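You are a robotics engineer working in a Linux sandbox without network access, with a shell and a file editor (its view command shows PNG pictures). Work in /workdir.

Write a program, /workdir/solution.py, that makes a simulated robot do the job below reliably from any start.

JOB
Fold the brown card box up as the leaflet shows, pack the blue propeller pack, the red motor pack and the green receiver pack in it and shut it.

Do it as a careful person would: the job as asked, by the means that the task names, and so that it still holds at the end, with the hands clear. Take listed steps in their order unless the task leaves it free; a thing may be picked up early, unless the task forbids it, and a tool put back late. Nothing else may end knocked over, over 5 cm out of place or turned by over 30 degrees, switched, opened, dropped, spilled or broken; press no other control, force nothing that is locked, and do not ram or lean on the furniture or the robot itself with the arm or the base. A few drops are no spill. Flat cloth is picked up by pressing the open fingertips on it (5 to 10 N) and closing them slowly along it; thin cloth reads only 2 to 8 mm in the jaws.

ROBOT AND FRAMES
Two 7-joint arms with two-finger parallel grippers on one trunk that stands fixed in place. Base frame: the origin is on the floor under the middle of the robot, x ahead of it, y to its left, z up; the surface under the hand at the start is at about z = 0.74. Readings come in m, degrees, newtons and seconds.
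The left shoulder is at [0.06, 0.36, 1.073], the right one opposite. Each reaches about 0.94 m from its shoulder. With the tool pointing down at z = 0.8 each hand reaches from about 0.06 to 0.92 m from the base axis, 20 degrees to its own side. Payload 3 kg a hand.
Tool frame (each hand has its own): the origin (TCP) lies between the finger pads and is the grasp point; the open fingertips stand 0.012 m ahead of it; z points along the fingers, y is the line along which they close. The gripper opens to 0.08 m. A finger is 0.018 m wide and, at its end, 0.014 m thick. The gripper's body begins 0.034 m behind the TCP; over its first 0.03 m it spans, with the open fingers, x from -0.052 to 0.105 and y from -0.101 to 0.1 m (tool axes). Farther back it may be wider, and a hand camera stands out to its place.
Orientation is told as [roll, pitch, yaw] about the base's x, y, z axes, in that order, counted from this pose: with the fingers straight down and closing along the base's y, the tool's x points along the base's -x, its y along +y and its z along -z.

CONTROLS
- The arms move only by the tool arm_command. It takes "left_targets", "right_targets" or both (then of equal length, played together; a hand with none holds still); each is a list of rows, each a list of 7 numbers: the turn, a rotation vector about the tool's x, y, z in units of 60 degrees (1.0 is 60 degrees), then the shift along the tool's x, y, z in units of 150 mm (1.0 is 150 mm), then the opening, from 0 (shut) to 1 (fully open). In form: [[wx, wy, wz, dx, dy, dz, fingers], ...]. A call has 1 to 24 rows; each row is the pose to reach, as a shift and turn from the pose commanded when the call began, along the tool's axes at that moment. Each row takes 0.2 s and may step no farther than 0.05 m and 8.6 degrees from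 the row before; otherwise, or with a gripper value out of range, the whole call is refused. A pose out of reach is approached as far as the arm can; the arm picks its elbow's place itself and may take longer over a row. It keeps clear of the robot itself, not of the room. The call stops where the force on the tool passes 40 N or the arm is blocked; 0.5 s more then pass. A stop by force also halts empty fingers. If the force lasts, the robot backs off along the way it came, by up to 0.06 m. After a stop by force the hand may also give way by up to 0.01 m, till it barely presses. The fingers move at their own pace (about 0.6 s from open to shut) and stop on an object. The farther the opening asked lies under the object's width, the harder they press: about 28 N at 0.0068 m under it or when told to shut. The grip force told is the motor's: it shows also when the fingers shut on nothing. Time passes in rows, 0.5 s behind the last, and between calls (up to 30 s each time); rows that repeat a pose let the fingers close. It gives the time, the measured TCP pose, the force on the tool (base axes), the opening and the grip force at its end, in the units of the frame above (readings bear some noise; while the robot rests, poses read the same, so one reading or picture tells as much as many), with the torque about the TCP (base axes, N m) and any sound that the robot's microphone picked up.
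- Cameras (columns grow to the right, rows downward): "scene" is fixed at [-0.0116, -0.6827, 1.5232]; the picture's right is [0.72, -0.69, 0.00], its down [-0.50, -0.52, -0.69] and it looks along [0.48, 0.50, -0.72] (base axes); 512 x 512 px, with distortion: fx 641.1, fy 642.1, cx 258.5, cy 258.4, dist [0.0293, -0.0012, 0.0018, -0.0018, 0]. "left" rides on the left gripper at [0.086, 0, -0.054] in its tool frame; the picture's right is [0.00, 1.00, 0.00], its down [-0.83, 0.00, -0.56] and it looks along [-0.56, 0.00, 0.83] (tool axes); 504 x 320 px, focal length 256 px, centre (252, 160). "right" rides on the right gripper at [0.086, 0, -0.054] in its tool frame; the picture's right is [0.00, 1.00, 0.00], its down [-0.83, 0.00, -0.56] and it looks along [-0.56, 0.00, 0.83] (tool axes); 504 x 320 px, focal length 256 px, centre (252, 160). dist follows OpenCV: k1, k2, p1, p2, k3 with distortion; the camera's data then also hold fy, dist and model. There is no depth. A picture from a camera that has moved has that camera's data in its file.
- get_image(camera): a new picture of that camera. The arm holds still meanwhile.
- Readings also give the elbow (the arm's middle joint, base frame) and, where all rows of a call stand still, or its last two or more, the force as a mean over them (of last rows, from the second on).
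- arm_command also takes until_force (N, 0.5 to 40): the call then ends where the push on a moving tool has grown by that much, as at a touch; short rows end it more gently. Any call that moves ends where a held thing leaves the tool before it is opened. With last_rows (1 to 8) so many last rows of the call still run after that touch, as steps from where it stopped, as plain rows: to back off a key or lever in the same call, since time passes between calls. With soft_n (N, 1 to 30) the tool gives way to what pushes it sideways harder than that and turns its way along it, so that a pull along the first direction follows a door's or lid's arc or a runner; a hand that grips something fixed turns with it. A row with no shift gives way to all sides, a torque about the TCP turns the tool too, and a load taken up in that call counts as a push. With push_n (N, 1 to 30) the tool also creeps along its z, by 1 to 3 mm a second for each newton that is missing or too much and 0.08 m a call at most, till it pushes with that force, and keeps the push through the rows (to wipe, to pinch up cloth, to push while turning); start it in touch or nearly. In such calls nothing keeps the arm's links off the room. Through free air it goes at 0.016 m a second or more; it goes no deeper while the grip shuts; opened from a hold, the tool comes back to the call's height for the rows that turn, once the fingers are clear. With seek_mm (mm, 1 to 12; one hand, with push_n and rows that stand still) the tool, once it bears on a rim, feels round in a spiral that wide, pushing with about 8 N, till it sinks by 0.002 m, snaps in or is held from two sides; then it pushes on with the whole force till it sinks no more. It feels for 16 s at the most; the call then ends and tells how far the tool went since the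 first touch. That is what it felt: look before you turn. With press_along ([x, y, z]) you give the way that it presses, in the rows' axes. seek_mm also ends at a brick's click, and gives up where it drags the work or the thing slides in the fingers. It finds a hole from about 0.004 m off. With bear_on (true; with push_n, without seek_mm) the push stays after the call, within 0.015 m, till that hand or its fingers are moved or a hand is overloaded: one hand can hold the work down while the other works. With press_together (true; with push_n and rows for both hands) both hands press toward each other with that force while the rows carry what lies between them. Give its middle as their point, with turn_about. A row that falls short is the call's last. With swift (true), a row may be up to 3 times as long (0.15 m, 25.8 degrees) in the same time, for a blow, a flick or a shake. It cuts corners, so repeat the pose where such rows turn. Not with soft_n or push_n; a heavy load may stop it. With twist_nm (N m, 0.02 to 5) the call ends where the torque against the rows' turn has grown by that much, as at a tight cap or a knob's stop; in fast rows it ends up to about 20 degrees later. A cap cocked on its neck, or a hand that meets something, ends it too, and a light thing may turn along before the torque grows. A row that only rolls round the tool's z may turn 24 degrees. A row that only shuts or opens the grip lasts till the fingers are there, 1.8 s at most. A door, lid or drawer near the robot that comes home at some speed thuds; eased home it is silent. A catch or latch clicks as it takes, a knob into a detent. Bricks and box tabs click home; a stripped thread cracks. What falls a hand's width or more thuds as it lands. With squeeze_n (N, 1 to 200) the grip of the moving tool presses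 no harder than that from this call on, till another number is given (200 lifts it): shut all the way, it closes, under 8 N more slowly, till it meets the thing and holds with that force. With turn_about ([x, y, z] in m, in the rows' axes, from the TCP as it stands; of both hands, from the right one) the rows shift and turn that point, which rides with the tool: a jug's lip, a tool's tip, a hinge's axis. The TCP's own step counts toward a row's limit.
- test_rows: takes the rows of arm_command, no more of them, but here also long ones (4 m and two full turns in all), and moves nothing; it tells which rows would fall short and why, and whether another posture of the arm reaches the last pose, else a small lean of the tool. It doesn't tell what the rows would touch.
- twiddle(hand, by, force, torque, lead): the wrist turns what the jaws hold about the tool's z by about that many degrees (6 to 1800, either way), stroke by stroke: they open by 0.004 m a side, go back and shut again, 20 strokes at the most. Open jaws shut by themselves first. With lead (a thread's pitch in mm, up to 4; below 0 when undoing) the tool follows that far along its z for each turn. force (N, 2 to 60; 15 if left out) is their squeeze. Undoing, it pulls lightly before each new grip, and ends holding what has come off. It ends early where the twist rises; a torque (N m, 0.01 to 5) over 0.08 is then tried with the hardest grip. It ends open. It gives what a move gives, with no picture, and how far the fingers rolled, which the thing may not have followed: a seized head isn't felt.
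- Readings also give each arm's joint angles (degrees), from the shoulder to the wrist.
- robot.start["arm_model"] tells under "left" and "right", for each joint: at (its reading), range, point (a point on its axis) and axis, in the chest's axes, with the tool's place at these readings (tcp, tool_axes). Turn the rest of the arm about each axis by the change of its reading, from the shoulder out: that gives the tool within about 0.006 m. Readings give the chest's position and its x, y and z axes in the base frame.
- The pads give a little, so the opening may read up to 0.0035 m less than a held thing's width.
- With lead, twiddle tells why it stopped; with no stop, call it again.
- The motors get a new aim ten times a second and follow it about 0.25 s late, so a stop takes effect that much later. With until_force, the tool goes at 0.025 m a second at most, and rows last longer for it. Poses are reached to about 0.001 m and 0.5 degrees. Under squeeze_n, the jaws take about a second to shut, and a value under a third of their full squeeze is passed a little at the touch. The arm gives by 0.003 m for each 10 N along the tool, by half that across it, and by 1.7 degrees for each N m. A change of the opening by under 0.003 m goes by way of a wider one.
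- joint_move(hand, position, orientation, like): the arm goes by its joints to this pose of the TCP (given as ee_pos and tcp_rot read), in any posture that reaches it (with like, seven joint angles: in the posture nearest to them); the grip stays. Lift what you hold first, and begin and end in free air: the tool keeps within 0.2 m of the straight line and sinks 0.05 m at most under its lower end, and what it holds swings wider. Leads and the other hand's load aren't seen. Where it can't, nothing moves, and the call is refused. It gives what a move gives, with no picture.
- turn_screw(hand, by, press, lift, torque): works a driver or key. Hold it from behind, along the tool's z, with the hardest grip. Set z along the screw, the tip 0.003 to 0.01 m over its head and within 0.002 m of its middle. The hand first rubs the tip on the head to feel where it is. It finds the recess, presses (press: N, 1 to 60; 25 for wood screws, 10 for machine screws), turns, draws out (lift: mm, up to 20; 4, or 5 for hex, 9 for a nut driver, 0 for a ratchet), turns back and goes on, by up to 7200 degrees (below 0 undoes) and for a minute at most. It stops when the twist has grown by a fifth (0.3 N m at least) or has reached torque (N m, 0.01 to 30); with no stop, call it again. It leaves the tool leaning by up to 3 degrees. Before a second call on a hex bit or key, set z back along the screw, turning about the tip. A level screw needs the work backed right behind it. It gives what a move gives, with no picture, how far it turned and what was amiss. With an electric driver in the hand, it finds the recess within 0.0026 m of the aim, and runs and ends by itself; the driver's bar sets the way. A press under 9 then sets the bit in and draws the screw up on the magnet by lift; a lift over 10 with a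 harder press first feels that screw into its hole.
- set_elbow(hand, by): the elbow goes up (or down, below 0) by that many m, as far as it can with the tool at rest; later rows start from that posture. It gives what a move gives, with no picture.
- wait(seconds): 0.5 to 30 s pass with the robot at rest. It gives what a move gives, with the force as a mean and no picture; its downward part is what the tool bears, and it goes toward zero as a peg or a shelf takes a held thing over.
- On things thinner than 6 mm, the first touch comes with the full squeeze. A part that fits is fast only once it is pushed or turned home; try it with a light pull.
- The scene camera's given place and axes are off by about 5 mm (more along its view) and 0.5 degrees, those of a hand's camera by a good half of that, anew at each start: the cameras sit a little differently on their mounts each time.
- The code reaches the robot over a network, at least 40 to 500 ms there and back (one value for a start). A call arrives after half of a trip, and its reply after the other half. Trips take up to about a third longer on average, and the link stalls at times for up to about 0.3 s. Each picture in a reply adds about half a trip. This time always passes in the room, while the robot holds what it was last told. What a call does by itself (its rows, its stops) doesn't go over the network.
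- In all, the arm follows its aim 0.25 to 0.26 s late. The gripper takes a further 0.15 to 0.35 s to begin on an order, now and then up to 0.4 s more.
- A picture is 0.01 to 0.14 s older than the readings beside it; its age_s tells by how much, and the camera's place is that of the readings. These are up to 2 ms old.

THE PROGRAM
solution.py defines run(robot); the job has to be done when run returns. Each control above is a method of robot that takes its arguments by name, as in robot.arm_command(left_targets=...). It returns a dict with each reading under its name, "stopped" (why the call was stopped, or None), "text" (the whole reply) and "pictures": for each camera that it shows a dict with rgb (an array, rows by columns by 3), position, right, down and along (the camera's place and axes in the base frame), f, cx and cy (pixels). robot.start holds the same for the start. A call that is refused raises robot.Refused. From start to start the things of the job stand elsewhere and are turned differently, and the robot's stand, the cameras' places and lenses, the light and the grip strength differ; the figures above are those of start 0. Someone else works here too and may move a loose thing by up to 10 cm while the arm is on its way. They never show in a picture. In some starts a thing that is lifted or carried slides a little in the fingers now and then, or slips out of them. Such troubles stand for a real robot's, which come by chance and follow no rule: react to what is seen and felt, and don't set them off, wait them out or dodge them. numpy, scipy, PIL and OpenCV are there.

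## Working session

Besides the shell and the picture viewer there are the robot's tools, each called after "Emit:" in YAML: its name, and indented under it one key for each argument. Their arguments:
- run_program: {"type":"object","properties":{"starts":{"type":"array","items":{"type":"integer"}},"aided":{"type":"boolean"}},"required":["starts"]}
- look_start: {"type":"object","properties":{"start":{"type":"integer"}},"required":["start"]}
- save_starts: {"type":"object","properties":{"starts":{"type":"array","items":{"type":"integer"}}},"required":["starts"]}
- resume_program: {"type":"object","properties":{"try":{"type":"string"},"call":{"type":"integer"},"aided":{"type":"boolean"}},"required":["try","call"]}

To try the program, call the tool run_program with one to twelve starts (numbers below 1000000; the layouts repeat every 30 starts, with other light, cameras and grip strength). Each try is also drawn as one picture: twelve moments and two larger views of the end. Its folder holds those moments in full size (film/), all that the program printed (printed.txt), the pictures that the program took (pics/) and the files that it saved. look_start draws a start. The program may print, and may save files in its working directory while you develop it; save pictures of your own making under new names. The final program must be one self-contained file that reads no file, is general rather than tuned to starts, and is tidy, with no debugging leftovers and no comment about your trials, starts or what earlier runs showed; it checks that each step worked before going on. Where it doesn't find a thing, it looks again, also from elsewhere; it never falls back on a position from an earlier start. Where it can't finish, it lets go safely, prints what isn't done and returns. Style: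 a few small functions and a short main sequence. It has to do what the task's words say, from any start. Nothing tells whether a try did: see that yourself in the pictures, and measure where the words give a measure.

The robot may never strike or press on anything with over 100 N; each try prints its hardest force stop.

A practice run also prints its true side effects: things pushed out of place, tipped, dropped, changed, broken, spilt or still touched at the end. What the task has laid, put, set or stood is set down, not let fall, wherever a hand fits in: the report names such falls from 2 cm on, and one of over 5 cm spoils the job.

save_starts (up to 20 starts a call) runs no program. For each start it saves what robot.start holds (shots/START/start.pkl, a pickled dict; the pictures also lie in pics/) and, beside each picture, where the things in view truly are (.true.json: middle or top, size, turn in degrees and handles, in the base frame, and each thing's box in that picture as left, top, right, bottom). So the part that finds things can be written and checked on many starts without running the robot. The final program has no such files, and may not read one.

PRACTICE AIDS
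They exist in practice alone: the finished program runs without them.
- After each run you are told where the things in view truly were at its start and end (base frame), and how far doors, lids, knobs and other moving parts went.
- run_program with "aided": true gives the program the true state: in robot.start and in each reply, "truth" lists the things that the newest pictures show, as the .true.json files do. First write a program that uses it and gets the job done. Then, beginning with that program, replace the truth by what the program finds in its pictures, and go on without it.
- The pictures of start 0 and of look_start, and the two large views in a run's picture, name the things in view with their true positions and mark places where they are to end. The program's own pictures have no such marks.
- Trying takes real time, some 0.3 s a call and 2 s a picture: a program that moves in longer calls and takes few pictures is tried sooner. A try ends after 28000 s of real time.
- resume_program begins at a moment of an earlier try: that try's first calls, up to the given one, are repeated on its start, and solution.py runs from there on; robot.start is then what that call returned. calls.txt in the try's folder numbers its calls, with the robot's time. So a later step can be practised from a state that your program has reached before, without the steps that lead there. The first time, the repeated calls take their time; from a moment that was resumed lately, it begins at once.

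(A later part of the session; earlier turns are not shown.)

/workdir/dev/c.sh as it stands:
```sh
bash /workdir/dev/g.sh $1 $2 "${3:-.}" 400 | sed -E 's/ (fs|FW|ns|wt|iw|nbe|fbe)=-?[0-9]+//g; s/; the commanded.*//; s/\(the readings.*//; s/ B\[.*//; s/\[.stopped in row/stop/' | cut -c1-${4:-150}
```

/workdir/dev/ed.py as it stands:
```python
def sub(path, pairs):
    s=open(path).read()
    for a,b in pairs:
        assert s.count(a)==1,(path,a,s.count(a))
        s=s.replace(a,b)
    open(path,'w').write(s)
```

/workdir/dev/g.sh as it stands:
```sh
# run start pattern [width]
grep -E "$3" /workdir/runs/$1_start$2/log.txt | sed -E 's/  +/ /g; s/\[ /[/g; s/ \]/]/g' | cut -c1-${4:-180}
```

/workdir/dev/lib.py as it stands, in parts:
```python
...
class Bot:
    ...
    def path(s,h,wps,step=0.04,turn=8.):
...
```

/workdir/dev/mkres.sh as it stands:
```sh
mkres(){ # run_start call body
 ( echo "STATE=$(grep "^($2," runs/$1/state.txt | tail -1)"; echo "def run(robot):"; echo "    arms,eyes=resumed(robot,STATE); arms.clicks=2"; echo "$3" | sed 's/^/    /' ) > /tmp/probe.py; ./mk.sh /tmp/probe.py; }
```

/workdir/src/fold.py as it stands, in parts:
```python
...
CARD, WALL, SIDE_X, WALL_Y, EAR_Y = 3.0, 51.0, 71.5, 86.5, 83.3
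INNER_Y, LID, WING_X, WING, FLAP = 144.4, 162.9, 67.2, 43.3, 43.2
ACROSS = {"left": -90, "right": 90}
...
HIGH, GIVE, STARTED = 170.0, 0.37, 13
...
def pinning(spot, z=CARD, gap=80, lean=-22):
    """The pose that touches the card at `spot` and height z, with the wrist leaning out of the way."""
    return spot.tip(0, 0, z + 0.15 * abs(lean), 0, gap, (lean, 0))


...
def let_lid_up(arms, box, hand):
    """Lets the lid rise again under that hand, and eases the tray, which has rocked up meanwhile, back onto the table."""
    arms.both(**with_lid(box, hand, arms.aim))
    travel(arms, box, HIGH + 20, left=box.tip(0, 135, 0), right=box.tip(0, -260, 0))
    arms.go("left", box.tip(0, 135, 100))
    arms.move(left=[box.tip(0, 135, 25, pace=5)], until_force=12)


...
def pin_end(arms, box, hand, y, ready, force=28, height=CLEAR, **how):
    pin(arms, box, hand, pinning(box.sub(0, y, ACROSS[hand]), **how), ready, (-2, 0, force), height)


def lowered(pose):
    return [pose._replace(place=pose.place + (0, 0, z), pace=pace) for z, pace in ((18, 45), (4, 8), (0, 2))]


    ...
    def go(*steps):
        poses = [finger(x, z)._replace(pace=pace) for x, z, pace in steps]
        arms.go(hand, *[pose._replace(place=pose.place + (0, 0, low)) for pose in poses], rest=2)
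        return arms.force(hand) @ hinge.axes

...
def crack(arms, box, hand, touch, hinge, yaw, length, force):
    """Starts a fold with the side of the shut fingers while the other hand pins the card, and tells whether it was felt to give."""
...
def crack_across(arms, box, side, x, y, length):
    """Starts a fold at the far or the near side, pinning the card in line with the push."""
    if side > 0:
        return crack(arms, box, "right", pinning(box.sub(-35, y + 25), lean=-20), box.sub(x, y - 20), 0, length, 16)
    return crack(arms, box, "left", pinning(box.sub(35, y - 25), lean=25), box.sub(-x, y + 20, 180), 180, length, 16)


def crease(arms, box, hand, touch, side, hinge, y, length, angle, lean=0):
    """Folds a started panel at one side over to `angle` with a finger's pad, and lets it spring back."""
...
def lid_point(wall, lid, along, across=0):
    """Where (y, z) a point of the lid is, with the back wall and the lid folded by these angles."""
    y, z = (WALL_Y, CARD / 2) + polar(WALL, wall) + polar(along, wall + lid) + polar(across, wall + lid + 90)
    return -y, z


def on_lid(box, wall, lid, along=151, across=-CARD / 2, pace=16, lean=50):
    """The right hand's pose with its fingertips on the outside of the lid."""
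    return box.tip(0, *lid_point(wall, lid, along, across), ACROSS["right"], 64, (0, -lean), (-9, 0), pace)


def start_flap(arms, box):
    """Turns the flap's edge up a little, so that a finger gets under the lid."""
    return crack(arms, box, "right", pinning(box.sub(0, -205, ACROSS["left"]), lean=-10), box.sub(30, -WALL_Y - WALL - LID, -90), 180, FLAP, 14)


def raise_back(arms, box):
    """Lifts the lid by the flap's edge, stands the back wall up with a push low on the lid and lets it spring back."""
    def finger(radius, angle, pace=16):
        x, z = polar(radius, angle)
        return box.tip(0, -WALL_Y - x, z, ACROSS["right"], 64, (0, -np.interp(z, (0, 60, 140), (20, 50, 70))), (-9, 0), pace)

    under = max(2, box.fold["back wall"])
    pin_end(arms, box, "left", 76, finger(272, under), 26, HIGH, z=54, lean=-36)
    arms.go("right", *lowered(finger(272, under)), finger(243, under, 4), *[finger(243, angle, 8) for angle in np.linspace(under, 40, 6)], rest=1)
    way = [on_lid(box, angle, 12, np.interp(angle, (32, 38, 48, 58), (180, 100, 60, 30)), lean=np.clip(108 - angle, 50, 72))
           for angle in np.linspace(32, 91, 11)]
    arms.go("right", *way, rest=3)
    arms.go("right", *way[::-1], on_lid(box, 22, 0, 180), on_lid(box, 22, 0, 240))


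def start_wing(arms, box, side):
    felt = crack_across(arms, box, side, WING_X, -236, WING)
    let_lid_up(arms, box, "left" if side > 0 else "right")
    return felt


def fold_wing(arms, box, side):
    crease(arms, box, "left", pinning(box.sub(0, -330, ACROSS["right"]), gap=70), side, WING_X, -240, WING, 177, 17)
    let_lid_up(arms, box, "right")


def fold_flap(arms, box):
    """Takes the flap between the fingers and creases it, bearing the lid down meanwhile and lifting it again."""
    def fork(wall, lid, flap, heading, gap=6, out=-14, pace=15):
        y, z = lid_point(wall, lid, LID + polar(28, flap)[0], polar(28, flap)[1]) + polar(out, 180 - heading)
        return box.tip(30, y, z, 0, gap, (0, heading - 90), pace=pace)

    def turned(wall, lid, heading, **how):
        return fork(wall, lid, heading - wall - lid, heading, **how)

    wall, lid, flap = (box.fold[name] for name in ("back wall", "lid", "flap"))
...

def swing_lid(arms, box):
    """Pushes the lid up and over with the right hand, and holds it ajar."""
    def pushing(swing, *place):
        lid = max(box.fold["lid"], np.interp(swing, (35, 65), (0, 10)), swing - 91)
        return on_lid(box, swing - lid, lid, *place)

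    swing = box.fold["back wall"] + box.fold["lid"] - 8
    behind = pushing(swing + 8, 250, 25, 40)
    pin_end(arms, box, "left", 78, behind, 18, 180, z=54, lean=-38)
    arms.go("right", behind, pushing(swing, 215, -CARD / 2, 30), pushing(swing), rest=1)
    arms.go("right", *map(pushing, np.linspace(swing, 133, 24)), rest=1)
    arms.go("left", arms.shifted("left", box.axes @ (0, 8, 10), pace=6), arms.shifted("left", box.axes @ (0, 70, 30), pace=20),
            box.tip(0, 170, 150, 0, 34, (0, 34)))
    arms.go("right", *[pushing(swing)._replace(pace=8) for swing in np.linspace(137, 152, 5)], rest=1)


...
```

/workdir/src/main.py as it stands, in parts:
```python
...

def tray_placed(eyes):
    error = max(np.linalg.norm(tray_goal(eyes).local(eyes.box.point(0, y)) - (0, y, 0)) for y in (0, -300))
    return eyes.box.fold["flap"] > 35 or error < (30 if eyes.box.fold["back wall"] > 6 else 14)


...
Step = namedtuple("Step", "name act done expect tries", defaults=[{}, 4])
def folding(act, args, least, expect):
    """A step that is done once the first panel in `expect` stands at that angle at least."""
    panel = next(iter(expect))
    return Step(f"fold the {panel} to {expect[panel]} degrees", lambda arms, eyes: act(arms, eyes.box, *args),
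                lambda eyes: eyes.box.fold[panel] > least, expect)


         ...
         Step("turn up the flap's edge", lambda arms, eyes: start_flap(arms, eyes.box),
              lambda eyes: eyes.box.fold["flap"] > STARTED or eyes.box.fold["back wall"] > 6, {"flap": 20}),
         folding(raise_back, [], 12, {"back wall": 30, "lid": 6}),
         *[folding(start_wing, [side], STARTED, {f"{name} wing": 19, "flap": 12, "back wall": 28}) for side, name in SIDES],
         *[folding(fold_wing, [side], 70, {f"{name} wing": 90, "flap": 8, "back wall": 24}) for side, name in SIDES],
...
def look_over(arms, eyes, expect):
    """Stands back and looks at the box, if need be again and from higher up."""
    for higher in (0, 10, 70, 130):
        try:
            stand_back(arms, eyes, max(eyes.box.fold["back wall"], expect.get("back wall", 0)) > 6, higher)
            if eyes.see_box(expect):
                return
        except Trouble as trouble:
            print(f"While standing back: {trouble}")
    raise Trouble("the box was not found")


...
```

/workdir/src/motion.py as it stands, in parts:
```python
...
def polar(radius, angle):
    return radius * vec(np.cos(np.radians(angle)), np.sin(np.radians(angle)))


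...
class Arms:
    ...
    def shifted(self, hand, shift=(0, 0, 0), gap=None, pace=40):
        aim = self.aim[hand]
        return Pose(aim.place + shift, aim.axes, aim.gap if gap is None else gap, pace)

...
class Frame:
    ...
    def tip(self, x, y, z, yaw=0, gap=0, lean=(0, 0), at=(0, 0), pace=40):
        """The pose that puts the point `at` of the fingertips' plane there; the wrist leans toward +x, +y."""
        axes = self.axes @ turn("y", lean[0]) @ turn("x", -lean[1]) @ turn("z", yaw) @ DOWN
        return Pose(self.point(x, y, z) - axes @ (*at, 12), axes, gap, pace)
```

```bash
cd /workdir; ls runs | tail -1; bash dev/c.sh 133 281 "raise_back|fold_flap|SEE.*box|While|tuck|crack|stop|leant|reach" 150 | sed -E 's/ (fw|nw)=(8[89]|90)//g' | head -50
```

```text
133_start281
[13] lift_edge:307 lF[0 4 29] R[29. -353.4 0.7] g0.0/17 F[1 -4 0] b[1 -1 0]-0 ['the right forearm leant on something, up to 7 N']
[18] crack:319 lF[0 6 29] R[29.5 -360.1 10.5] g0.0/17 F[-1 0 0] b[0 0 0]-0 f=18 
SEE[22] box True 0.93 [460.4 -23. -1.9] err [-0.4 0.5 0.1]
SEE[30] box True 0.93 [465.5 -23.4 0.3] err [-0.3 0.2 0.2]
[34] raise_back:484 lF[-1 1 25] R[-0.6 -325.9 58.4] g64.0/0 F[0 0 0] b[0 0 0]-0 l=6 f=28 
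[35] raise_back:484 lF[-2 2 25] R[-0.5 -276.1 147.7] g64.0/0 F[0 0 -1] b[0 0 2]-0 t2 l=14 f=28 
[36] raise_back:487 R[-0.7 -86.7 75.5] g64.1/0 F[0 -3 1] b[5 99 0]-1 l=18 f=78 
[37] raise_back:488 R[-0.5 -320.6 85.6] g64.1/0 F[-1 1 0] b[4 96 -1]-1 l=14 bw=2 f=67 
[38] raise_back:488 R[0. -362.6 102.4] g64.1/0 F[1 0 0] b[4 96 -1]-1 l=14 bw=2 f=67 
SEE[41] box True 0.86 [469.1 73.9 -0.6] err [-0.1 0.7 0.] wt85/93 iw95/86 bw0 l17/14 f20/67
[45] raise_back:484 lF[-3 0 27] R[-0.8 -326.5 58.5] g63.5/0 F[0 -1 0] b[1 -1 0]-0 l=14 f=67 
[46] raise_back:484 lF[-3 -2 26] R[-0.9 -276.3 147.7] g63.5/0 F[0 1 0] b[1 -1 0]-0 l=14 f=67 
[47] raise_back:487 lF[-1 1 4] R[-1.7 -184.6 97.1] g63.5/0 F[-1 0 0] b[1 3 0]-0 l=17 bw=3 f=71 stop 9 (left hand): the force on the tool passed its li
[48] raise_back:487 b[1 2 0]-0 l=17 bw=3 f=70 
[49] raise_back:487 L[-0.2 75.8 49.7] g79.8/0 F[0 0 0] R[-0.1 -86.1 74.9] g63.5/0 F[0 0 0] b[7 96 0]-1 l=18 f=79 
[50] raise_back:488 R[0.3 -320.6 85.9] g63.5/0 F[0 0 0] b[6 96 0]-1 l=13 bw=3 f=66 
[51] raise_back:488 R[-0.6 -362.4 102.2] g63.5/0 F[0 0 -1] b[6 96 0]-1 l=13 bw=3 f=66 
SEE[54] box True 0.86 [476. 170.9 -1.6] err [-0.4 0.7 0.] wt85/93 iw95/86 bw2 l15/13 f20/66
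```

```bash
cd /workdir; cat > /tmp/e.py <<'E'
import sys; sys.path.insert(0,'dev')
from ed import sub
s=open('src/fold.py').read()
a=s.index('def on_lid('); b=s.index('def swing_lid(')
new='''def start_flap(arms, box):
    """Turns the flap's edge up a little, so that a finger gets under the lid."""
    touch = pinning(box.sub(0, 76, ACROSS["left"]), z=54, lean=-36)
    return crack(arms, box, "right", touch, box.sub(30, -WALL_Y - WALL - LID, -90), 180, FLAP, 12)


def lift_lid(arms, box):
    """Lifts the lid by the flap's edge till it stays off the table."""
    def finger(radius, angle, pace=16):
        x, z = polar(radius, angle)
        return box.tip(0, -WALL_Y - x, z, ACROSS["right"], 64, (0, -np.interp(z, (0, 60), (20, 50))), (-9, 0), pace)

    way = [finger(238, angle, 10) for angle in np.linspace(2, 58, 9)]
    pin_end(arms, box, "left", 76, finger(272, 2), 26, z=54, lean=-36)
    arms.go("right", *lowered(finger(272, 2)), finger(243, 2, 4), *way, rest=2)
    arms.go("right", *way[:0:-1], finger(280, 6), finger(290, 20))


def lead_flap(arms, box, *strokes):
    """Takes the flap between the fingers and leads it; a stroke is their gap and the back wall's, the lid's and the fingers' angles on the way."""
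    def fork(wall, lid, flap, heading, gap, out=-14, pace=15):
        y, z = lid_point(wall, lid, LID + polar(28, flap)[0], polar(28, flap)[1]) + polar(out, 180 - heading)
        return box.tip(30, y, z, 0, gap, (0, heading - 90), pace=pace)

    wall, lid, flap = (box.fold[name] for name in ("back wall", "lid", "flap"))
    pin_end(arms, box, "left", 76, fork(wall, lid, flap, 55, 56, 70), 26, 140, z=54, lean=-36)
    arms.go("right", fork(wall, lid, flap, 55, 56, 70, 40), fork(wall, lid, flap, 55, 56), rest=1)
    arms.go("right", *[fork(wall + (45 - wall) * k, lid + (8 - lid) * k, flap, 55, 56 - 50 * k) for k in np.linspace(0, 1, 12)], rest=2)
    for gap, way in strokes:
        arms.go("right", *[fork(wall, lid, heading - wall - lid, heading, gap) for wall, lid, heading in way], rest=2)
    arms.go("right", arms.shifted("right", -64 * arms.aim["right"].axes[:, 2], pace=30))


def raise_back(arms, box):
    """Stands the back wall up and lets it spring back."""
    way = [(wall, 10, max(55, wall - 5)) for wall in np.linspace(48, 92, 12)]
    lead_flap(arms, box, (6, way), (10, way[::-1]), (50, [(30, 2, 55)]))


def start_wing(arms, box, side):
    felt = crack_across(arms, box, side, WING_X, -236, WING)
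    let_lid_up(arms, box, "left" if side > 0 else "right")
    return felt


def fold_wing(arms, box, side):
    crease(arms, box, "left", pinning(box.sub(0, -330, ACROSS["right"]), gap=70), side, WING_X, -240, WING, 177, 17)
    let_lid_up(arms, box, "right")


def fold_flap(arms, box):
    """Creases the flap, bearing the lid down meanwhile, and lifts the lid again."""
    lead_flap(arms, box, (4, np.linspace((42, 8, 62), (11, 3, 129), 12)), (9, [(wall, 8, 110) for wall in range(18, 55, 6)]),
              (9, [(wall, 4, wall + 60) for wall in (48, 42, 36)]), (50, [(32, 2, 87)]))


def on_lid(box, wall, lid, along=151, across=-CARD / 2, pace=16):
    """The right hand's pose with its fingertips on the outside of the lid."""
    return box.tip(0, *lid_point(wall, lid, along, across), ACROSS["right"], 64, (0, -50), (-9, 0), pace)


'''
open('src/fold.py','w').write(s[:a]+new+s[b:])
sub('src/main.py',[
('''              lambda eyes: eyes.box.fold["flap"] > STARTED or eyes.box.fold["back wall"] > 6, {"flap": 20}),
         folding(raise_back, [], 12, {"back wall": 30, "lid": 6}),
''','''              lambda eyes: eyes.box.fold["flap"] > STARTED or lid_lifted(eyes), {"flap": 20}),
         Step("lift the lid", lambda arms, eyes: lift_lid(arms, eyes.box), lid_lifted, {"back wall": 9, "lid": 3}),
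         folding(raise_back, [], 18, {"back wall": 32, "lid": 3, "flap": 8}),
'''),
('''{f"{name} wing": 19, "flap": 12, "back wall": 28}''','''{f"{name} wing": 19, "back wall": 28}'''),
('''(30 if eyes.box.fold["back wall"] > 6 else 14)''','''(30 if lid_lifted(eyes) else 14)'''),
('''def tray_placed(eyes):''','''def lid_lifted(eyes):
    return eyes.box.fold["back wall"] + 0.8 * eyes.box.fold["lid"] > 7


def tray_placed(eyes):'''),
('''max(eyes.box.fold["back wall"], expect.get("back wall", 0)) > 6, higher)''','''lid_lifted(eyes) or "back wall" in expect, higher)'''),
])
E
python3 /tmp/e.py; grep -h "SEE.*box" runs/129_start27[2349]/log.txt runs/129_start277/log.txt | grep -o "bw[0-9/]* .*w[0-9/]* " | grep "[fn]w[89]" | cut -c1-40 | tr '\n' ';'; . dev/mkres.sh; mkres 129_start281 152 "work(arms,eyes,[s._replace(tries=2) for s in COVER]); work(arms,eyes,PACKING); work(arms,eyes,SHUTTING)"
```

```text
bw17 l13/6 f7/8 fw90/89 ;bw17 l13/6 f6/8 nw90/89 ;bw18 l12/6 f7/8 fw90/90 nw28/21 ;bw17 l12/5 f7/8 nw90/89 ;bw19 f9/7 fw89/90 nw31/18 ;bw19 f7/7 nw90/89 ;bw17 l13/3 f5/8 fw88/87 ;bw17 l13/3 f6/9 nw90/89 ;bw18 l13/7 f6/8 fw91/91 nw19/27 ;bw18 l13/7 f7/8 nw91/90 ;built
```

Emit:
resume_program:
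  try: "129_start281"
  call: 152
  aided: true

```text
start 281: the program crashed; ended at 501 s after 67 calls; force stops 1, the hardest at 40 N; side effects: none; picture: runs/134_start281/film.png
truly, at the start (base frame, m): brown card box middle [0.471, -0.012, 0.741], turned 173.0 degrees; blue propeller pack middle [0.431, 0.246, 0.749], turned 149.0 degrees; brown card box inside top [0.471, -0.013, 0.743], turned 173.0 degrees; red motor pack middle [0.523, 0.285, 0.75], turned -91.0 degrees; green receiver pack middle [0.609, 0.233, 0.748], turned -31.0 degrees; box leaflet middle [0.749, -0.07, 0.873], turned -90.0 degrees; brown card box left back ear middle [0.554, -0.134, 0.741], turned to 0.0 degrees (shut 90.0, open 0.0); brown card box left side middle [0.567, -0.023, 0.741], turned to -0.0 degrees (shut 90.0, open 0.0); brown card box left lid wing middle [0.53, -0.243, 0.741], turned to 0.0 degrees (shut 90.0, open 0.0); brown card box back wall middle [0.457, -0.123, 0.741], turned to -0.0 degrees (shut 90.0, open 0.0); brown card box lid middle [0.444, -0.229, 0.741], turned to 0.0 degrees (shut 90.0, open 0.0); brown card box left front ear middle [0.581, 0.088, 0.741], turned to -0.0 degrees (shut 90.0, open 0.0); brown card box front wall middle [0.484, 0.1, 0.741], turned to -0.0 degrees (shut 90.0, open 0.0); brown card box right back ear middle [0.361, -0.111, 0.741], turned to 0.0 degrees (shut 90.0, open 0.0); brown card box inner wall middle [0.491, 0.157, 0.741], turned to 0.0 degrees (shut 90.0, open 0.0); brown card box right side middle [0.374, 0.0, 0.741], turned to -0.0 degrees (shut 90.0, open 0.0)
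truly, at the end (base frame, m): brown card box middle [0.465, -0.012, 0.742], turned -180.0 degrees; blue propeller pack middle [0.431, 0.246, 0.749], turned 149.0 degrees; brown card box inside top [0.465, -0.014, 0.743], turned -180.0 degrees; red motor pack middle [0.523, 0.285, 0.75], turned -91.0 degrees; green receiver pack middle [0.609, 0.233, 0.748], turned -31.0 degrees; brown card box wall top middle [0.465, 0.072, 0.792], turned to 91.3 degrees (shut 90.0, open 0.0); brown card box left front ear middle [0.507, 0.071, 0.767], turned to 89.6 degrees (shut 90.0, open 0.0); brown card box front wall middle [0.465, 0.075, 0.767], turned to 89.4 degrees (shut 90.0, open 0.0); brown card box inner wall middle [0.465, 0.068, 0.767], turned to 87.9 degrees (shut 90.0, open 0.0); brown card box right front ear middle [0.422, 0.071, 0.767], turned to 89.6 degrees (shut 90.0, open 0.0); brown card box left back ear middle [0.508, -0.096, 0.767], turned to 87.7 degrees (shut 90.0, open 0.0); brown card box left side middle [0.537, -0.012, 0.767], turned to 89.4 degrees (shut 90.0, open 0.0); brown card box lid middle [0.465, -0.231, 0.741], turned to 0.2 degrees (shut 90.0, open 0.0); brown card box left lid wing middle [0.552, -0.235, 0.742], turned to 0.2 degrees (shut 90.0, open 0.0); brown card box right back ear middle [0.422, -0.096, 0.767], turned to 88.2 degrees (shut 90.0, open 0.0); brown card box back wall middle [0.465, -0.124, 0.742], turned to -0.2 degrees (shut 90.0, open 0.0)
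truly, parts that move: brown card box left back ear turns from 90 (shut) to 0 (open) degrees: 0 at the start, 0 to 88 on the way, 87.7 at the end; brown card box left side turns from 90 (shut) to 0 (open) degrees: -0 at the start, -0 to 89.5 on the way, 89.4 at the end; brown card box left lid wing turns from 90 (shut) to 0 (open) degrees: 0 at the start, 0 to 0.3 on the way, 0.2 at the end; brown card box back wall turns from 90 (shut) to 0 (open) degrees: -0 at the start, -0.3 to -0 on the way, -0.2 at the end; brown card box lid turns from 90 (shut) to 0 (open) degrees: 0 at the start, 0 to 10.1 on the way, 0.2 at the end; brown card box left front ear turns from 90 (shut) to 0 (open) degrees: -0 at the start, -0 to 89.9 on the way, 89.6 at the end; brown card box front wall turns from 90 (shut) to 0 (open) degrees: -0 at the start, -0 to 90.6 on the way, 89.4 at the end; brown card box right back ear turns from 90 (shut) to 0 (open) degrees: 0 at the start, 0 to 88.4 on the way, 88.2 at the end
Traceback (most recent call last):
  File "solution.py", line 1377, in run
    work(arms,eyes,[s._replace(tries=2) for s in COVER]); work(arms,eyes,PACKING); work(arms,eyes,SHUTTING)
    ~~~~^^^^^^^^^^^^^^^^^^^^^^^^^^^^^^^^^^^^^^^^^^^^^^^^
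  File "solution.py", line 1254, in work
    raise Trouble(f"could not {step.name}")
<run_path>.Trouble: could not lift the lid
```

```bash
cd /workdir; ls runs | tail -1; bash dev/c.sh 134 281 "lift_lid|lead_flap|SEE.*box|While|tuck|crack|stop|leant|reach" 130 | sed -E 's/ (fw|nw)=(8[89]|90)//g; s/ g[0-9.]+\/0//' | head -52
```

```text
134_start281
[14] lift_edge:309 R[31.4 -347.4 27.3] g0.0/17 F[0 1 1] b[0 13 0]-0 stop 13 (left hand): the force on the tool passed its limit at
[17] crack:319 R[29.9 -360.3 10.] g0.0/17 F[-1 0 0] b[0 13 0]-0 
SEE[20] box True 0.95 [460.2 -11. -1.6] err [-0.4 0.4 0.2] iw95/88 f0
[35] crack:319 lF[-2 12 31] R[29.5 -360.4 10.] g0.1/18 F[-1 0 0] b[1 4 0]-0 
SEE[38] box True 0.88 [458.7 -12.2 -1.6] err [-0.5 0.4 0.3] wt85/92 iw95/88
SEE[46] box True 0.85 [465. -12.1 0.1] err [-0.1 0.6 0.1] iw95/89
[50] lift_lid:480 lF[0 0 26] R[-0.6 -311.2 85.7] F[0 -1 1] b[0 -1 0]-0 
[51] lift_lid:480 lF[0 0 28] R[-0.9 -218.9 194.7] F[0 0 0] b[0 -1 0]-0 
[52] lift_lid:481 lF[-1 0 28] R[-1.1 -358.3 27.1] F[0 1 -1] b[0 -1 0]-0 
[53] lift_lid:481 lF[-1 0 27] R[-0.9 -364.6 92.2] F[0 0 -1] b[0 -1 0]-0 
SEE[57] box True 0.93 [465.1 -11.8 -0.] err [-0.1 0.4 0.] iw95/88 bw3/-0 l0/0
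[61] lift_lid:480 lF[0 -1 24] R[-0.1 -310.7 86.] F[0 0 0] b[0 0 0]0 
[62] lift_lid:480 lF[0 0 24] R[-0.6 -217.4 195.1] F[0 0 0] b[0 0 0]0 
[63] lift_lid:481 lF[0 0 25] R[-0.2 -358.6 26.] F[0 1 0] b[0 0 0]0 
[64] lift_lid:481 lF[-1 1 23] R[0.2 -365.3 92.4] F[0 0 0] b[0 0 0]0 
SEE[67] box True 0.89 [465. -11.2 0.] err [0.1 0.9 0.] wt85/91 iw95/88 bw3/-0 l0/0
```

```bash
cd /workdir; grep -H "leant" runs/129_*/log.txt runs/125_*/log.txt | sed -E 's/runs.//; s/.log.txt//; s/ [LRlr][F[].*\[.the/ the/' | cut -c1-150 | head; grep -h "meet the other" runs/129_*/log.txt runs/125_*/log.txt | awk '{print $2}' | sort | uniq -c
```

```text
(no output)
```

```bash
cd /workdir; wc -l src/*.py; cat src/fold.py
```

```text
   23 src/aided.py
   77 src/debug.py
  396 src/fold.py
  357 src/main.py
  170 src/motion.py
   43 src/scan.py
   12 src/t1.py
   34 src/t10.py
    9 src/t11.py
   13 src/t2.py
   21 src/t3.py
   21 src/t4.py
   31 src/t5.py
    8 src/t6.py
    2 src/t7.py
   14 src/t8.py
    9 src/t9.py
    8 src/tr.py
  373 src/vision.py
 1621 total

# ---------------------------------------------------------------- folding

CARD, WALL, SIDE_X, WALL_Y, EAR_Y = 3.0, 51.0, 71.5, 86.5, 83.3
INNER_Y, LID, WING_X, WING, FLAP = 144.4, 162.9, 67.2, 43.3, 43.2
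ACROSS = {"left": -90, "right": 90}
AWAY = {"left": 1, "right": -1}
OTHER = {"left": "right", "right": "left"}
LANE = {"left": 100, "right": -190}
SIDES, ENDS = ((1, "far"), (-1, "near")), ((1, "front"), (-1, "back"))
SHOULDER = {"left": (60, 360), "right": (60, -360)}
HIGH, GIVE, STARTED = 170.0, 0.37, 13
LEAFLET, TABLE_LEFT, TABLE_BACK = 420.0, 392.0, 185.0


def fingertips(pose):
    return pose.place + 12 * pose.axes[:, 2]


def level(pose, height):
    """The pose straight over or under this one with the fingertips at that height."""
    return pose._replace(place=pose.place + (0, 0, TABLE + height - fingertips(pose)[2]), pace=45)


def raised(pose, height):
    return max(pose._replace(pace=45), level(pose, height), key=lambda choice: choice.place[2])


def drawn_in(box, pose):
    """The pose brought toward the robot till the wrist may rise without meeting the shelf over the table's back."""
    return pose._replace(place=pose.place - (max(0, pose.place[0] - box.origin[0] - 130), 0, 0))


def travel(arms, box, height=CLEAR, **goals):
    """Brings the hands up, apart and over their new poses, so that they only turn where they are clear of each other."""
    def aside(hand, pose):
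        x, y, z = box.local(pose.place)
        return pose._replace(place=box.point(np.clip(x, -20, 80), AWAY[hand] * max(AWAY[hand] * y, abs(LANE[hand])), z))

    paths = {}
    for hand, goal in goals.items():
        low, goal = raised(arms.aim[hand], CLEAR), raised(goal, height)
        start = raised(drawn_in(box, low), height)
        paths[hand] = [arms.shifted(hand, (0, 0, 8), pace=8), low, drawn_in(box, low), start, aside(hand, start), aside(hand, goal), goal]
    arms.both(**paths)


def pinning(spot, z=CARD, gap=80, lean=-22):
    """The pose that touches the card at `spot` and height z, with the wrist leaning out of the way."""
    return spot.tip(0, 0, z + 0.15 * abs(lean), 0, gap, (lean, 0))


def with_lid(box, hand, poses):
    """Both hands' ways up from these poses, along the arc of the spot where that hand holds the sprung lid down."""
    touch, sprung = poses[hand], box.fold["back wall"] + box.fold["lid"]
    reach = abs(touch.axes[1, 1]) * touch.gap / 2 + 10 - WALL_Y - box.local(fingertips(touch))[1]
    arc = [box.axes @ (0, *polar(reach, 180 - angle) + (reach, 25)) for angle in np.linspace(0, sprung + 6, 8)]
    return {each: [pose._replace(place=pose.place + shift, pace=12) for shift in arc] for each, pose in poses.items()}


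def let_lid_up(arms, box, hand):
    """Lets the lid rise again under that hand, and eases the tray, which has rocked up meanwhile, back onto the table."""
    arms.both(**with_lid(box, hand, arms.aim))
    travel(arms, box, HIGH + 20, left=box.tip(0, 135, 0), right=box.tip(0, -260, 0))
    arms.go("left", box.tip(0, 135, 100))
    arms.move(left=[box.tip(0, 135, 25, pace=5)], until_force=12)


def pin(arms, box, hand, touch, ready, force=(0, 0, 28), height=CLEAR):
    """Presses the box down at the pose `touch` till that hand bears `force`, while the other hand comes over the pose `ready`."""
    goals = {hand: touch, OTHER[hand]: ready}
    if box.fold["back wall"] > 6 and box.local(touch.place)[1] < -WALL_Y:
        ways = with_lid(box, hand, goals)
        travel(arms, box, HIGH + 20, **{each: way[-1] for each, way in ways.items()})
        arms.both(**{each: way[::-1] for each, way in ways.items()})
    else:
        travel(arms, box, height, **goals)
    steps = ((25, 45), (4, 11), (-1, 1.3), (-GIVE * (force[2] - 7), 2.5))
    arms.go(hand, *[touch._replace(place=touch.place + (0, 0, z), pace=pace) for z, pace in steps], rest=2)
    for _ in range(4):
        excess = arms.force(hand) - force
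        if (np.abs(excess) > (4, 4, 2.5)).any():
            arms.go(hand, arms.shifted(hand, GIVE * np.clip(excess, -10, 10) * (0.8, 0.8, 1)), rest=2)


def pin_end(arms, box, hand, y, ready, force=28, height=CLEAR, **how):
    pin(arms, box, hand, pinning(box.sub(0, y, ACROSS[hand]), **how), ready, (-2, 0, force), height)


def lowered(pose):
    return [pose._replace(place=pose.place + (0, 0, z), pace=pace) for z, pace in ((18, 45), (4, 8), (0, 2))]


def square_blank(arms, box, goal):
    """Pushes the flat blank sideways to `goal` by its edges, with one finger at each end."""
    front, back = (np.sign(goal.local(box.point(0, y))[0]) for y in (158, -325))
    choices = [(69, -325, 0)] if back > 0 else [(-69, -325, 25), (-130, -105, 25)][:1 if box.fold["near side"] > STARTED else 2]
    spots = {"left": (front * (SIDE_X + 9), 158, -24 * (goal.local(box.point(0, 158))[0] > 40)),
             "right": max(choices, key=lambda spot: np.linalg.norm(box.point(*spot[:2])[:2] - SHOULDER["right"]))}
    starts = {hand: box.tip(x + 9 * np.sign(x), y + 5 * AWAY[hand], 1.5 + 0.155 * abs(lean), lean=(lean, 0))
              for hand, (x, y, lean) in spots.items()}
    travel(arms, box, **starts)
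    arms.both(**{hand: lowered(start) for hand, start in starts.items()})
    arms.both(**{hand: [goal.tip(x, y, 1.5 + 0.155 * abs(lean), lean=(lean, 0), pace=8)] for hand, (x, y, lean) in spots.items()})


def shove_blank(arms, box, way):
    """Pushes the flat blank lengthwise by the end of its flap."""
    def fingers(y, z):
        return box.tip(0, y - WALL_Y - WALL - LID - FLAP, z, ACROSS["right"], 60, (0, -4), (-9, 0), 12)

    travel(arms, box, left=box.tip(0, 200, HIGH), right=fingers(-10, 0))
    arms.go("right", *lowered(fingers(-10, 2.5)), rest=1)
    height = 2.5
    for y in (*np.linspace(-6, way, 2 + int(way / 30)), way - 8):
        height += np.clip(max(TABLE + 1.3 - fingertips(arms.pose("right"))[2], GIVE * (arms.force("right")[2] - 3)), -1.5, 1.5)
        arms.go("right", fingers(y, height), rest=1)


def lift_edge(arms, hand, hinge, finger, length, force):
    """Slides a fingertip up to a flat panel's free edge, pushes it toward its crease and lifts it by friction.

    `finger` makes a pose of the tip's distance from the crease and its height.  Tells whether the edge was felt up to the top.
    """
    def go(*steps):
        poses = [finger(x, z)._replace(pace=pace) for x, z, pace in steps]
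        arms.go(hand, *[pose._replace(place=pose.place + (0, 0, low)) for pose in poses], rest=2)
        return arms.force(hand) @ hinge.axes

    skim = 1.5 if hinge.axes[0, 0] < -0.5 else 0.8  # from the robot's side the fingertip has to pass over the table's edge
    depth, low = -7.5, skim + 0.7
    push, _, bearing = go((length + 6, 20, 45), (length + 6, 3, 8), (length + 6, 0, 1.5))
    while push < force:
        depth, low = depth + 1.5, low + np.clip(max(GIVE * (bearing - 2.5), TABLE + skim - fingertips(arms.pose(hand))[2]), -1.5, 1.5)
        if depth > 22:
            raise Trouble("the card's edge was not felt")
        push, _, bearing = go((length - depth, 0, 1.5))
    arc = [polar(length, tilt) - (depth - np.interp(tilt, (20, 50), (0, push / 3.5 - 2)), 0) for tilt in np.linspace(3, 50, 14)]
    return go(*[(x, z, 40) for x, z in arc])[0] > 3


def crack(arms, box, hand, touch, hinge, yaw, length, force):
    """Starts a fold with the side of the shut fingers while the other hand pins the card, and tells whether it was felt to give."""
    def finger(x, z):
        return hinge.tip(x, 0, z, yaw, 0, (np.clip(z / 2 - 4, -2, 12), 0), (polar(9, yaw)[0], 0), 6)

    pin(arms, box, OTHER[hand], touch, finger(length + 6, 0), hinge.axes @ (-force / 3, 0, 30))
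    felt = lift_edge(arms, hand, hinge, finger, length, force)
    arms.go(hand, *[finger(*polar(length, tilt) - (0, 2)) for tilt in np.linspace(50, 15, 7)], finger(length + 8, 10))
    return felt


def crack_across(arms, box, side, x, y, length):
    """Starts a fold at the far or the near side, pinning the card in line with the push."""
    if side > 0:
        return crack(arms, box, "right", pinning(box.sub(-35, y + 25), lean=-20), box.sub(x, y - 20), 0, length, 16)
    return crack(arms, box, "left", pinning(box.sub(35, y - 25), lean=25), box.sub(-x, y + 20, 180), 180, length, 16)


def crease(arms, box, hand, touch, side, hinge, y, length, angle, lean=0):
    """Folds a started panel at one side over to `angle` with a finger's pad, and lets it spring back."""
    def pad(x, z, pace=40):
        return box.tip(side * (hinge + x - 25), y, z + 0.15 * lean, ACROSS[hand], 50, (0, lean * AWAY[hand]), pace=pace)

    def pushing(tilt, pace=8):
        along = polar(length - 1.2, tilt) - (0, 10.8) if tilt < 90 else polar(length - 12, tilt)
        return pad(*along + polar(CARD / 2, tilt - 90) + (0, CARD / 2), pace)

    pin(arms, box, OTHER[hand], touch, pad(length + 5, 0))
    arms.go(hand, pad(length + 5, 26), pad(length + 5, 7, 8))
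    for part in np.array_split(np.arange(angle, 16, -8)[::-1], 2):
        arms.go(hand, *[pushing(tilt) for tilt in part], rest=1)
    arms.go(hand, pad(12, length - 8, 12), pad(12, 70))


def start_side(arms, box, side):
    return crack_across(arms, box, side, SIDE_X, 0, WALL)


def fold_side(arms, box, side):
    crease(arms, box, "left", pinning(box.sub(0, -155, ACROSS["right"])), side, SIDE_X, 20, WALL, 130)


def fold_ear(arms, box, side, end):
    """Sweeps one ear round and then pinches it toward its side wall, so that it comes to rest square."""
    def jaws(x, y, gap, z=35, pace=40):
        return box.tip(side * x, end * y, z, ACROSS[hand], gap, (0, 10 * AWAY[hand]), pace=pace)

    def behind(angle, z=35):
        hinge, radius = np.interp(angle, (110, 130), (78, SIDE_X)), np.interp(angle, (25, 70), (48, 40))
        along, facing = polar(1, 90 + angle), polar(1, angle)
        x, y = (hinge, EAR_Y) + radius * along + (CARD / 2 + np.abs(facing) @ (7, 9)) * facing
        gap = np.interp(angle, (35, 88, 108, 128, 145, 165), (0, 60, 60, 46, 33, 20))
        return jaws(x + 7 + gap / 2, y, gap, z)

    hand, pinned = ("left", -155) if end > 0 else ("left", -250) if side < 0 else ("right", 177)
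    pin_end(arms, box, OTHER[hand], pinned, jaws(117, 131, 0))
    arms.go(hand, jaws(117, 131, 0, pace=20), jaws(97, 131, 0, pace=10), *map(behind, (5, 20, 35, *np.linspace(41, 88, 9))), rest=2)
    arms.go(hand, *map(behind, np.linspace(94, 160, 12)), *[jaws(68, 47, gap) for gap in (20, 20, 15)], rest=2)
    arms.go(hand, *map(behind, np.linspace(155, 85, 8)), behind(85), behind(85, z=85))


def raise_front(arms, box):
    """Stands the front wall up by its far edge and lets it spring back."""
    def finger(y, z, lean=(0, 0), pace=8):
        return box.tip(0, y, z, ACROSS["left"], 0, lean, (-9, 0), pace)

    def around(radius, angle, lower=0):
        lean = np.interp(angle, (15, 45), (0, 24)), np.interp(angle, (25, 55, 95), (0, 17, 39))
        return finger(*(WALL_Y, CARD / 2 - lower) + polar(radius, angle), lean, 16)

    crack(arms, box, "left", pinning(box.sub(0, -26, ACROSS["right"]), lean=-10), box.sub(0, 133, 90), 180, 61, 8)
    arms.go("left", finger(199, 7), finger(187, 10), *[around(np.interp(a, (15, 25, 40), (102, 98, 97)), a, 12) for a in range(17, 56, 3)], rest=1)
    arms.go("left", *[around(86, a) for a in range(54, 100, 5)], rest=1)
    arms.go("left", *[around(88, a) for a in (85, 70, 55)], finger(160, 60, (22, 16), 16), finger(186, 60, (18, 12), 16), finger(190, 110, (18, 8), 16))


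def on_ears(box, angle, over=0, pace=4):
    """The right hand's pose on the two back ears when the side walls stand at that angle."""
    x, z = polar(42, angle) + polar(45, angle + 90)
    return box.tip(0, -84, z + over - np.interp(angle, (60, 90), (1.5, 3)), ACROSS["right"], 2 * (SIDE_X + x - 14), (0, -20), pace=pace)


def hold_sides(arms, box):
    """Draws both back ears down and together till the side walls stand upright."""
    arms.go("right", on_ears(box, 60, 16, 15), *[on_ears(box, angle) for angle in np.linspace(60, 90.5, 14)], rest=3)
    _, y, z = box.local(fingertips(arms.pose("right")))
    if arms.force("right")[2] < 6 or abs(z - 0.36 * (y + EAR_Y) - 45.4) > 2.5:
        raise Trouble("the side walls did not come upright")


def roll_front(arms, box):
    """Rolls the front wall over the ears and pinches its two halves together, while the right hand holds the side walls."""
    def jaws(inner, outer, z, pace=8):
        return box.tip(0, (inner + outer) / 2, z, 0, outer - inner, pace=pace)

    def leading(y, z, pace=8):
        return jaws(y + 14, y + 74, z, pace)

    def closing(*steps):
        return [jaws(*step) for step in steps for _ in range(2)]

    def trailing(y, z, gap, lean, pace=8):
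        return box.tip(0, y, z, 0, gap, (0, lean), (0, gap / 2), pace)

    travel(arms, box, 110, left=leading(190, 0), right=on_ears(box, 60))
    hold_sides(arms, box)
    if box.fold["wall top"] + box.fold["inner wall"] > 65:
        arms.go("left", trailing(150, 80, 80, 35, 30), trailing(135, 28, 80, 35, 15),
                *[trailing(*p) for p in ((120, 30, 80, 35), (100, 35, 76, 33), (89, 40, 62, 28), (92, 45, 55, 10))], rest=1)
    else:
        arms.go("left", leading(190, 52, 20), *[leading(*(WALL_Y, CARD / 2) + polar(max(89, 105 - a / 4), a)) for a in range(34, 91, 7)], rest=1)
        arms.go("left", *[leading(*p) for p in ((75, 90), (62, 89), (50, 87), (40, 83), (31, 76), (26, 68), (25, 61), (25, 56))], rest=1)
    arms.go("left", *closing((41.5, 95, 48), (45, 93, 41), (50, 91, 35), (54, 90, 28), (54, 90, 20), (54, 90, 12)), rest=2)
    arms.both(left=closing((59, 90, 12), (64, 90, 13), (69, 90, 15), (74, 90, 17), (78, 89, 19), (EAR_Y - 2, EAR_Y + 2, 19)),
              right=[on_ears(box, 90.5, 3), on_ears(box, 88.5, 5.5)], rest=2)
    arms.go("right", on_ears(box, 88.5, 30, 8))


def lock_front(arms, box):
    """Rolls the front wall in and presses on it with the palm till both tabs click; the fingers' opening steers the tabs to their slots."""
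    def press(gap, z):
        z = max(z, fingertips(arms.pose("left"))[2] - TABLE - 9)
        arms.move(left=[box.tip(0, EAR_Y, z, 0, gap, pace=2)], rest=3)

    roll_front(arms, box)
    for steps in (((8.6, 18), (8.6, 4), (8.6, -1)), ((13, 11), (4, 12), (7.8, 12), (7.8, 4), (7.8, -1)),
                  ((13, 11), (10, 6), (6, 5), (0, 4), (9, -1))) * 2:
        for step in steps:
            if arms.clicks < 2:
                press(*step)
    press(28, 8)
    if arms.clicks < 2:
        raise Trouble("the front wall's tabs did not click home")


def slide(arms, box, goal):
    """Draws the tray to `goal` by its front wall."""
    def jaws(frame, gap, pace=40):
        return frame.tip(0, EAR_Y, 30, 0, gap, pace=pace)

    travel(arms, box, left=jaws(box, 36))
    arms.go("left", jaws(box, 36, 15))
    if not 5 < arms.grip("left", 0, 15) < 16:
        raise Trouble("the front wall is not in the fingers")
    arms.go("left", jaws(goal, 0, 12), rest=2)
    arms.grip("left", 36)


def lid_point(wall, lid, along, across=0):
    """Where (y, z) a point of the lid is, with the back wall and the lid folded by these angles."""
    y, z = (WALL_Y, CARD / 2) + polar(WALL, wall) + polar(along, wall + lid) + polar(across, wall + lid + 90)
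    return -y, z


def start_flap(arms, box):
    """Turns the flap's edge up a little, so that a finger gets under the lid."""
    touch = pinning(box.sub(0, 76, ACROSS["left"]), z=54, lean=-36)
    return crack(arms, box, "right", touch, box.sub(30, -WALL_Y - WALL - LID, -90), 180, FLAP, 12)


def lift_lid(arms, box):
    """Lifts the lid by the flap's edge till it stays off the table."""
    def finger(radius, angle, pace=16):
        x, z = polar(radius, angle)
        return box.tip(0, -WALL_Y - x, z, ACROSS["right"], 64, (0, -np.interp(z, (0, 60), (20, 50))), (-9, 0), pace)

    way = [finger(238, angle, 10) for angle in np.linspace(2, 58, 9)]
    pin_end(arms, box, "left", 76, finger(272, 2), 26, z=54, lean=-36)
    arms.go("right", *lowered(finger(272, 2)), finger(243, 2, 4), *way, rest=2)
    arms.go("right", *way[:0:-1], finger(280, 6), finger(290, 20))


def lead_flap(arms, box, *strokes):
    """Takes the flap between the fingers and leads it; a stroke is their gap and the back wall's, the lid's and the fingers' angles on the way."""
    def fork(wall, lid, flap, heading, gap, out=-14, pace=15):
        y, z = lid_point(wall, lid, LID + polar(28, flap)[0], polar(28, flap)[1]) + polar(out, 180 - heading)
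        return box.tip(30, y, z, 0, gap, (0, heading - 90), pace=pace)

    wall, lid, flap = (box.fold[name] for name in ("back wall", "lid", "flap"))
    pin_end(arms, box, "left", 76, fork(wall, lid, flap, 55, 56, 70), 26, 140, z=54, lean=-36)
    arms.go("right", fork(wall, lid, flap, 55, 56, 70, 40), fork(wall, lid, flap, 55, 56), rest=1)
    arms.go("right", *[fork(wall + (45 - wall) * k, lid + (8 - lid) * k, flap, 55, 56 - 50 * k) for k in np.linspace(0, 1, 12)], rest=2)
    for gap, way in strokes:
        arms.go("right", *[fork(wall, lid, heading - wall - lid, heading, gap) for wall, lid, heading in way], rest=2)
    arms.go("right", arms.shifted("right", -64 * arms.aim["right"].axes[:, 2], pace=30))


def raise_back(arms, box):
    """Stands the back wall up and lets it spring back."""
    way = [(wall, 10, max(55, wall - 5)) for wall in np.linspace(48, 92, 12)]
    lead_flap(arms, box, (6, way), (10, way[::-1]), (50, [(30, 2, 55)]))


def start_wing(arms, box, side):
    felt = crack_across(arms, box, side, WING_X, -236, WING)
    let_lid_up(arms, box, "left" if side > 0 else "right")
    return felt


def fold_wing(arms, box, side):
    crease(arms, box, "left", pinning(box.sub(0, -330, ACROSS["right"]), gap=70), side, WING_X, -240, WING, 177, 17)
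    let_lid_up(arms, box, "right")


def fold_flap(arms, box):
    """Creases the flap, bearing the lid down meanwhile, and lifts the lid again."""
    lead_flap(arms, box, (4, np.linspace((42, 8, 62), (11, 3, 129), 12)), (9, [(wall, 8, 110) for wall in range(18, 55, 6)]),
              (9, [(wall, 4, wall + 60) for wall in (48, 42, 36)]), (50, [(32, 2, 87)]))


def on_lid(box, wall, lid, along=151, across=-CARD / 2, pace=16):
    """The right hand's pose with its fingertips on the outside of the lid."""
    return box.tip(0, *lid_point(wall, lid, along, across), ACROSS["right"], 64, (0, -50), (-9, 0), pace)


def swing_lid(arms, box):
    """Pushes the lid up and over with the right hand, and holds it ajar."""
    def pushing(swing, *place):
        lid = max(box.fold["lid"], np.interp(swing, (35, 65), (0, 10)), swing - 91)
        return on_lid(box, swing - lid, lid, *place)

    swing = box.fold["back wall"] + box.fold["lid"] - 8
    behind = pushing(swing + 8, 250, 25, 40)
    pin_end(arms, box, "left", 78, behind, 18, 180, z=54, lean=-38)
    arms.go("right", behind, pushing(swing, 215, -CARD / 2, 30), pushing(swing), rest=1)
    arms.go("right", *map(pushing, np.linspace(swing, 133, 24)), rest=1)
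    arms.go("left", arms.shifted("left", box.axes @ (0, 8, 10), pace=6), arms.shifted("left", box.axes @ (0, 70, 30), pace=20),
            box.tip(0, 170, 150, 0, 34, (0, 34)))
    arms.go("right", *[pushing(swing)._replace(pace=8) for swing in np.linspace(137, 152, 5)], rest=1)


def tuck_flap(arms, box):
    """Takes the lid over with the left hand, bends the flap in behind the front wall and presses the lid shut."""
    def astride(lid, flap, inner=(-25, -CARD / 2), pace=5):
        """One fingertip's edge is on the flap; the other is at `inner`, told along and into the lid from the flap's crease."""
        outer = polar(22, flap) + polar(CARD / 2, flap - 90)
        gap, tilt = np.linalg.norm(outer - inner), np.degrees(np.arctan2(*(outer - inner)[::-1]))
        return box.tip(0, *lid_point(90, lid, *outer + (LID, 0)), 0, gap, (0, tilt + lid - 90), (0, gap / 2), pace)

    def pressing(lid, lean, pace=3):
        gap = astride(lid, 106).gap
        return box.tip(0, *lid_point(90, lid, LID - 25, -CARD / 2), 0, gap, (0, lean), (0, -gap / 2), pace)

    def backing(away, z=47, pace=5):
        return box.tip(0, -WALL_Y - away, z, ACROSS["right"], 64, (0, -32), (-9, 0), pace)

    arms.go("left", astride(52, 49, (7, -17.5), 30), astride(62, 52, (-1, -13.5)), rest=1)
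    arms.go("right", on_lid(box, 91, 61, 120, -20), backing(20, 117, 30), backing(20, pace=20), backing(0), rest=1)
    arms.go("left", *[astride(62, 52, inner) for inner in ((-3, -17), (-5, -20.5), (-8, -23), (-25, -10))], astride(62, 52), rest=1)
    arms.go("left", *[astride(62 + 3 * k, 52 + 54 * k) for k in np.linspace(0.1, 1, 10)], rest=2)
    arms.go("left", *[astride(lid, 106, pace=3) for lid in (69, 73, 77)], rest=2)
    if arms.force("left")[2] > 8:
        raise Trouble("the flap came down on the front wall")
    arms.go("left", pressing(78, 30), pressing(79.5, 24), pressing(82, 10), pressing(85, 0), pressing(89.3, -3, 2), rest=2)
    arms.both(left=[pressing(80, -3)], right=[backing(15, pace=3)])
```

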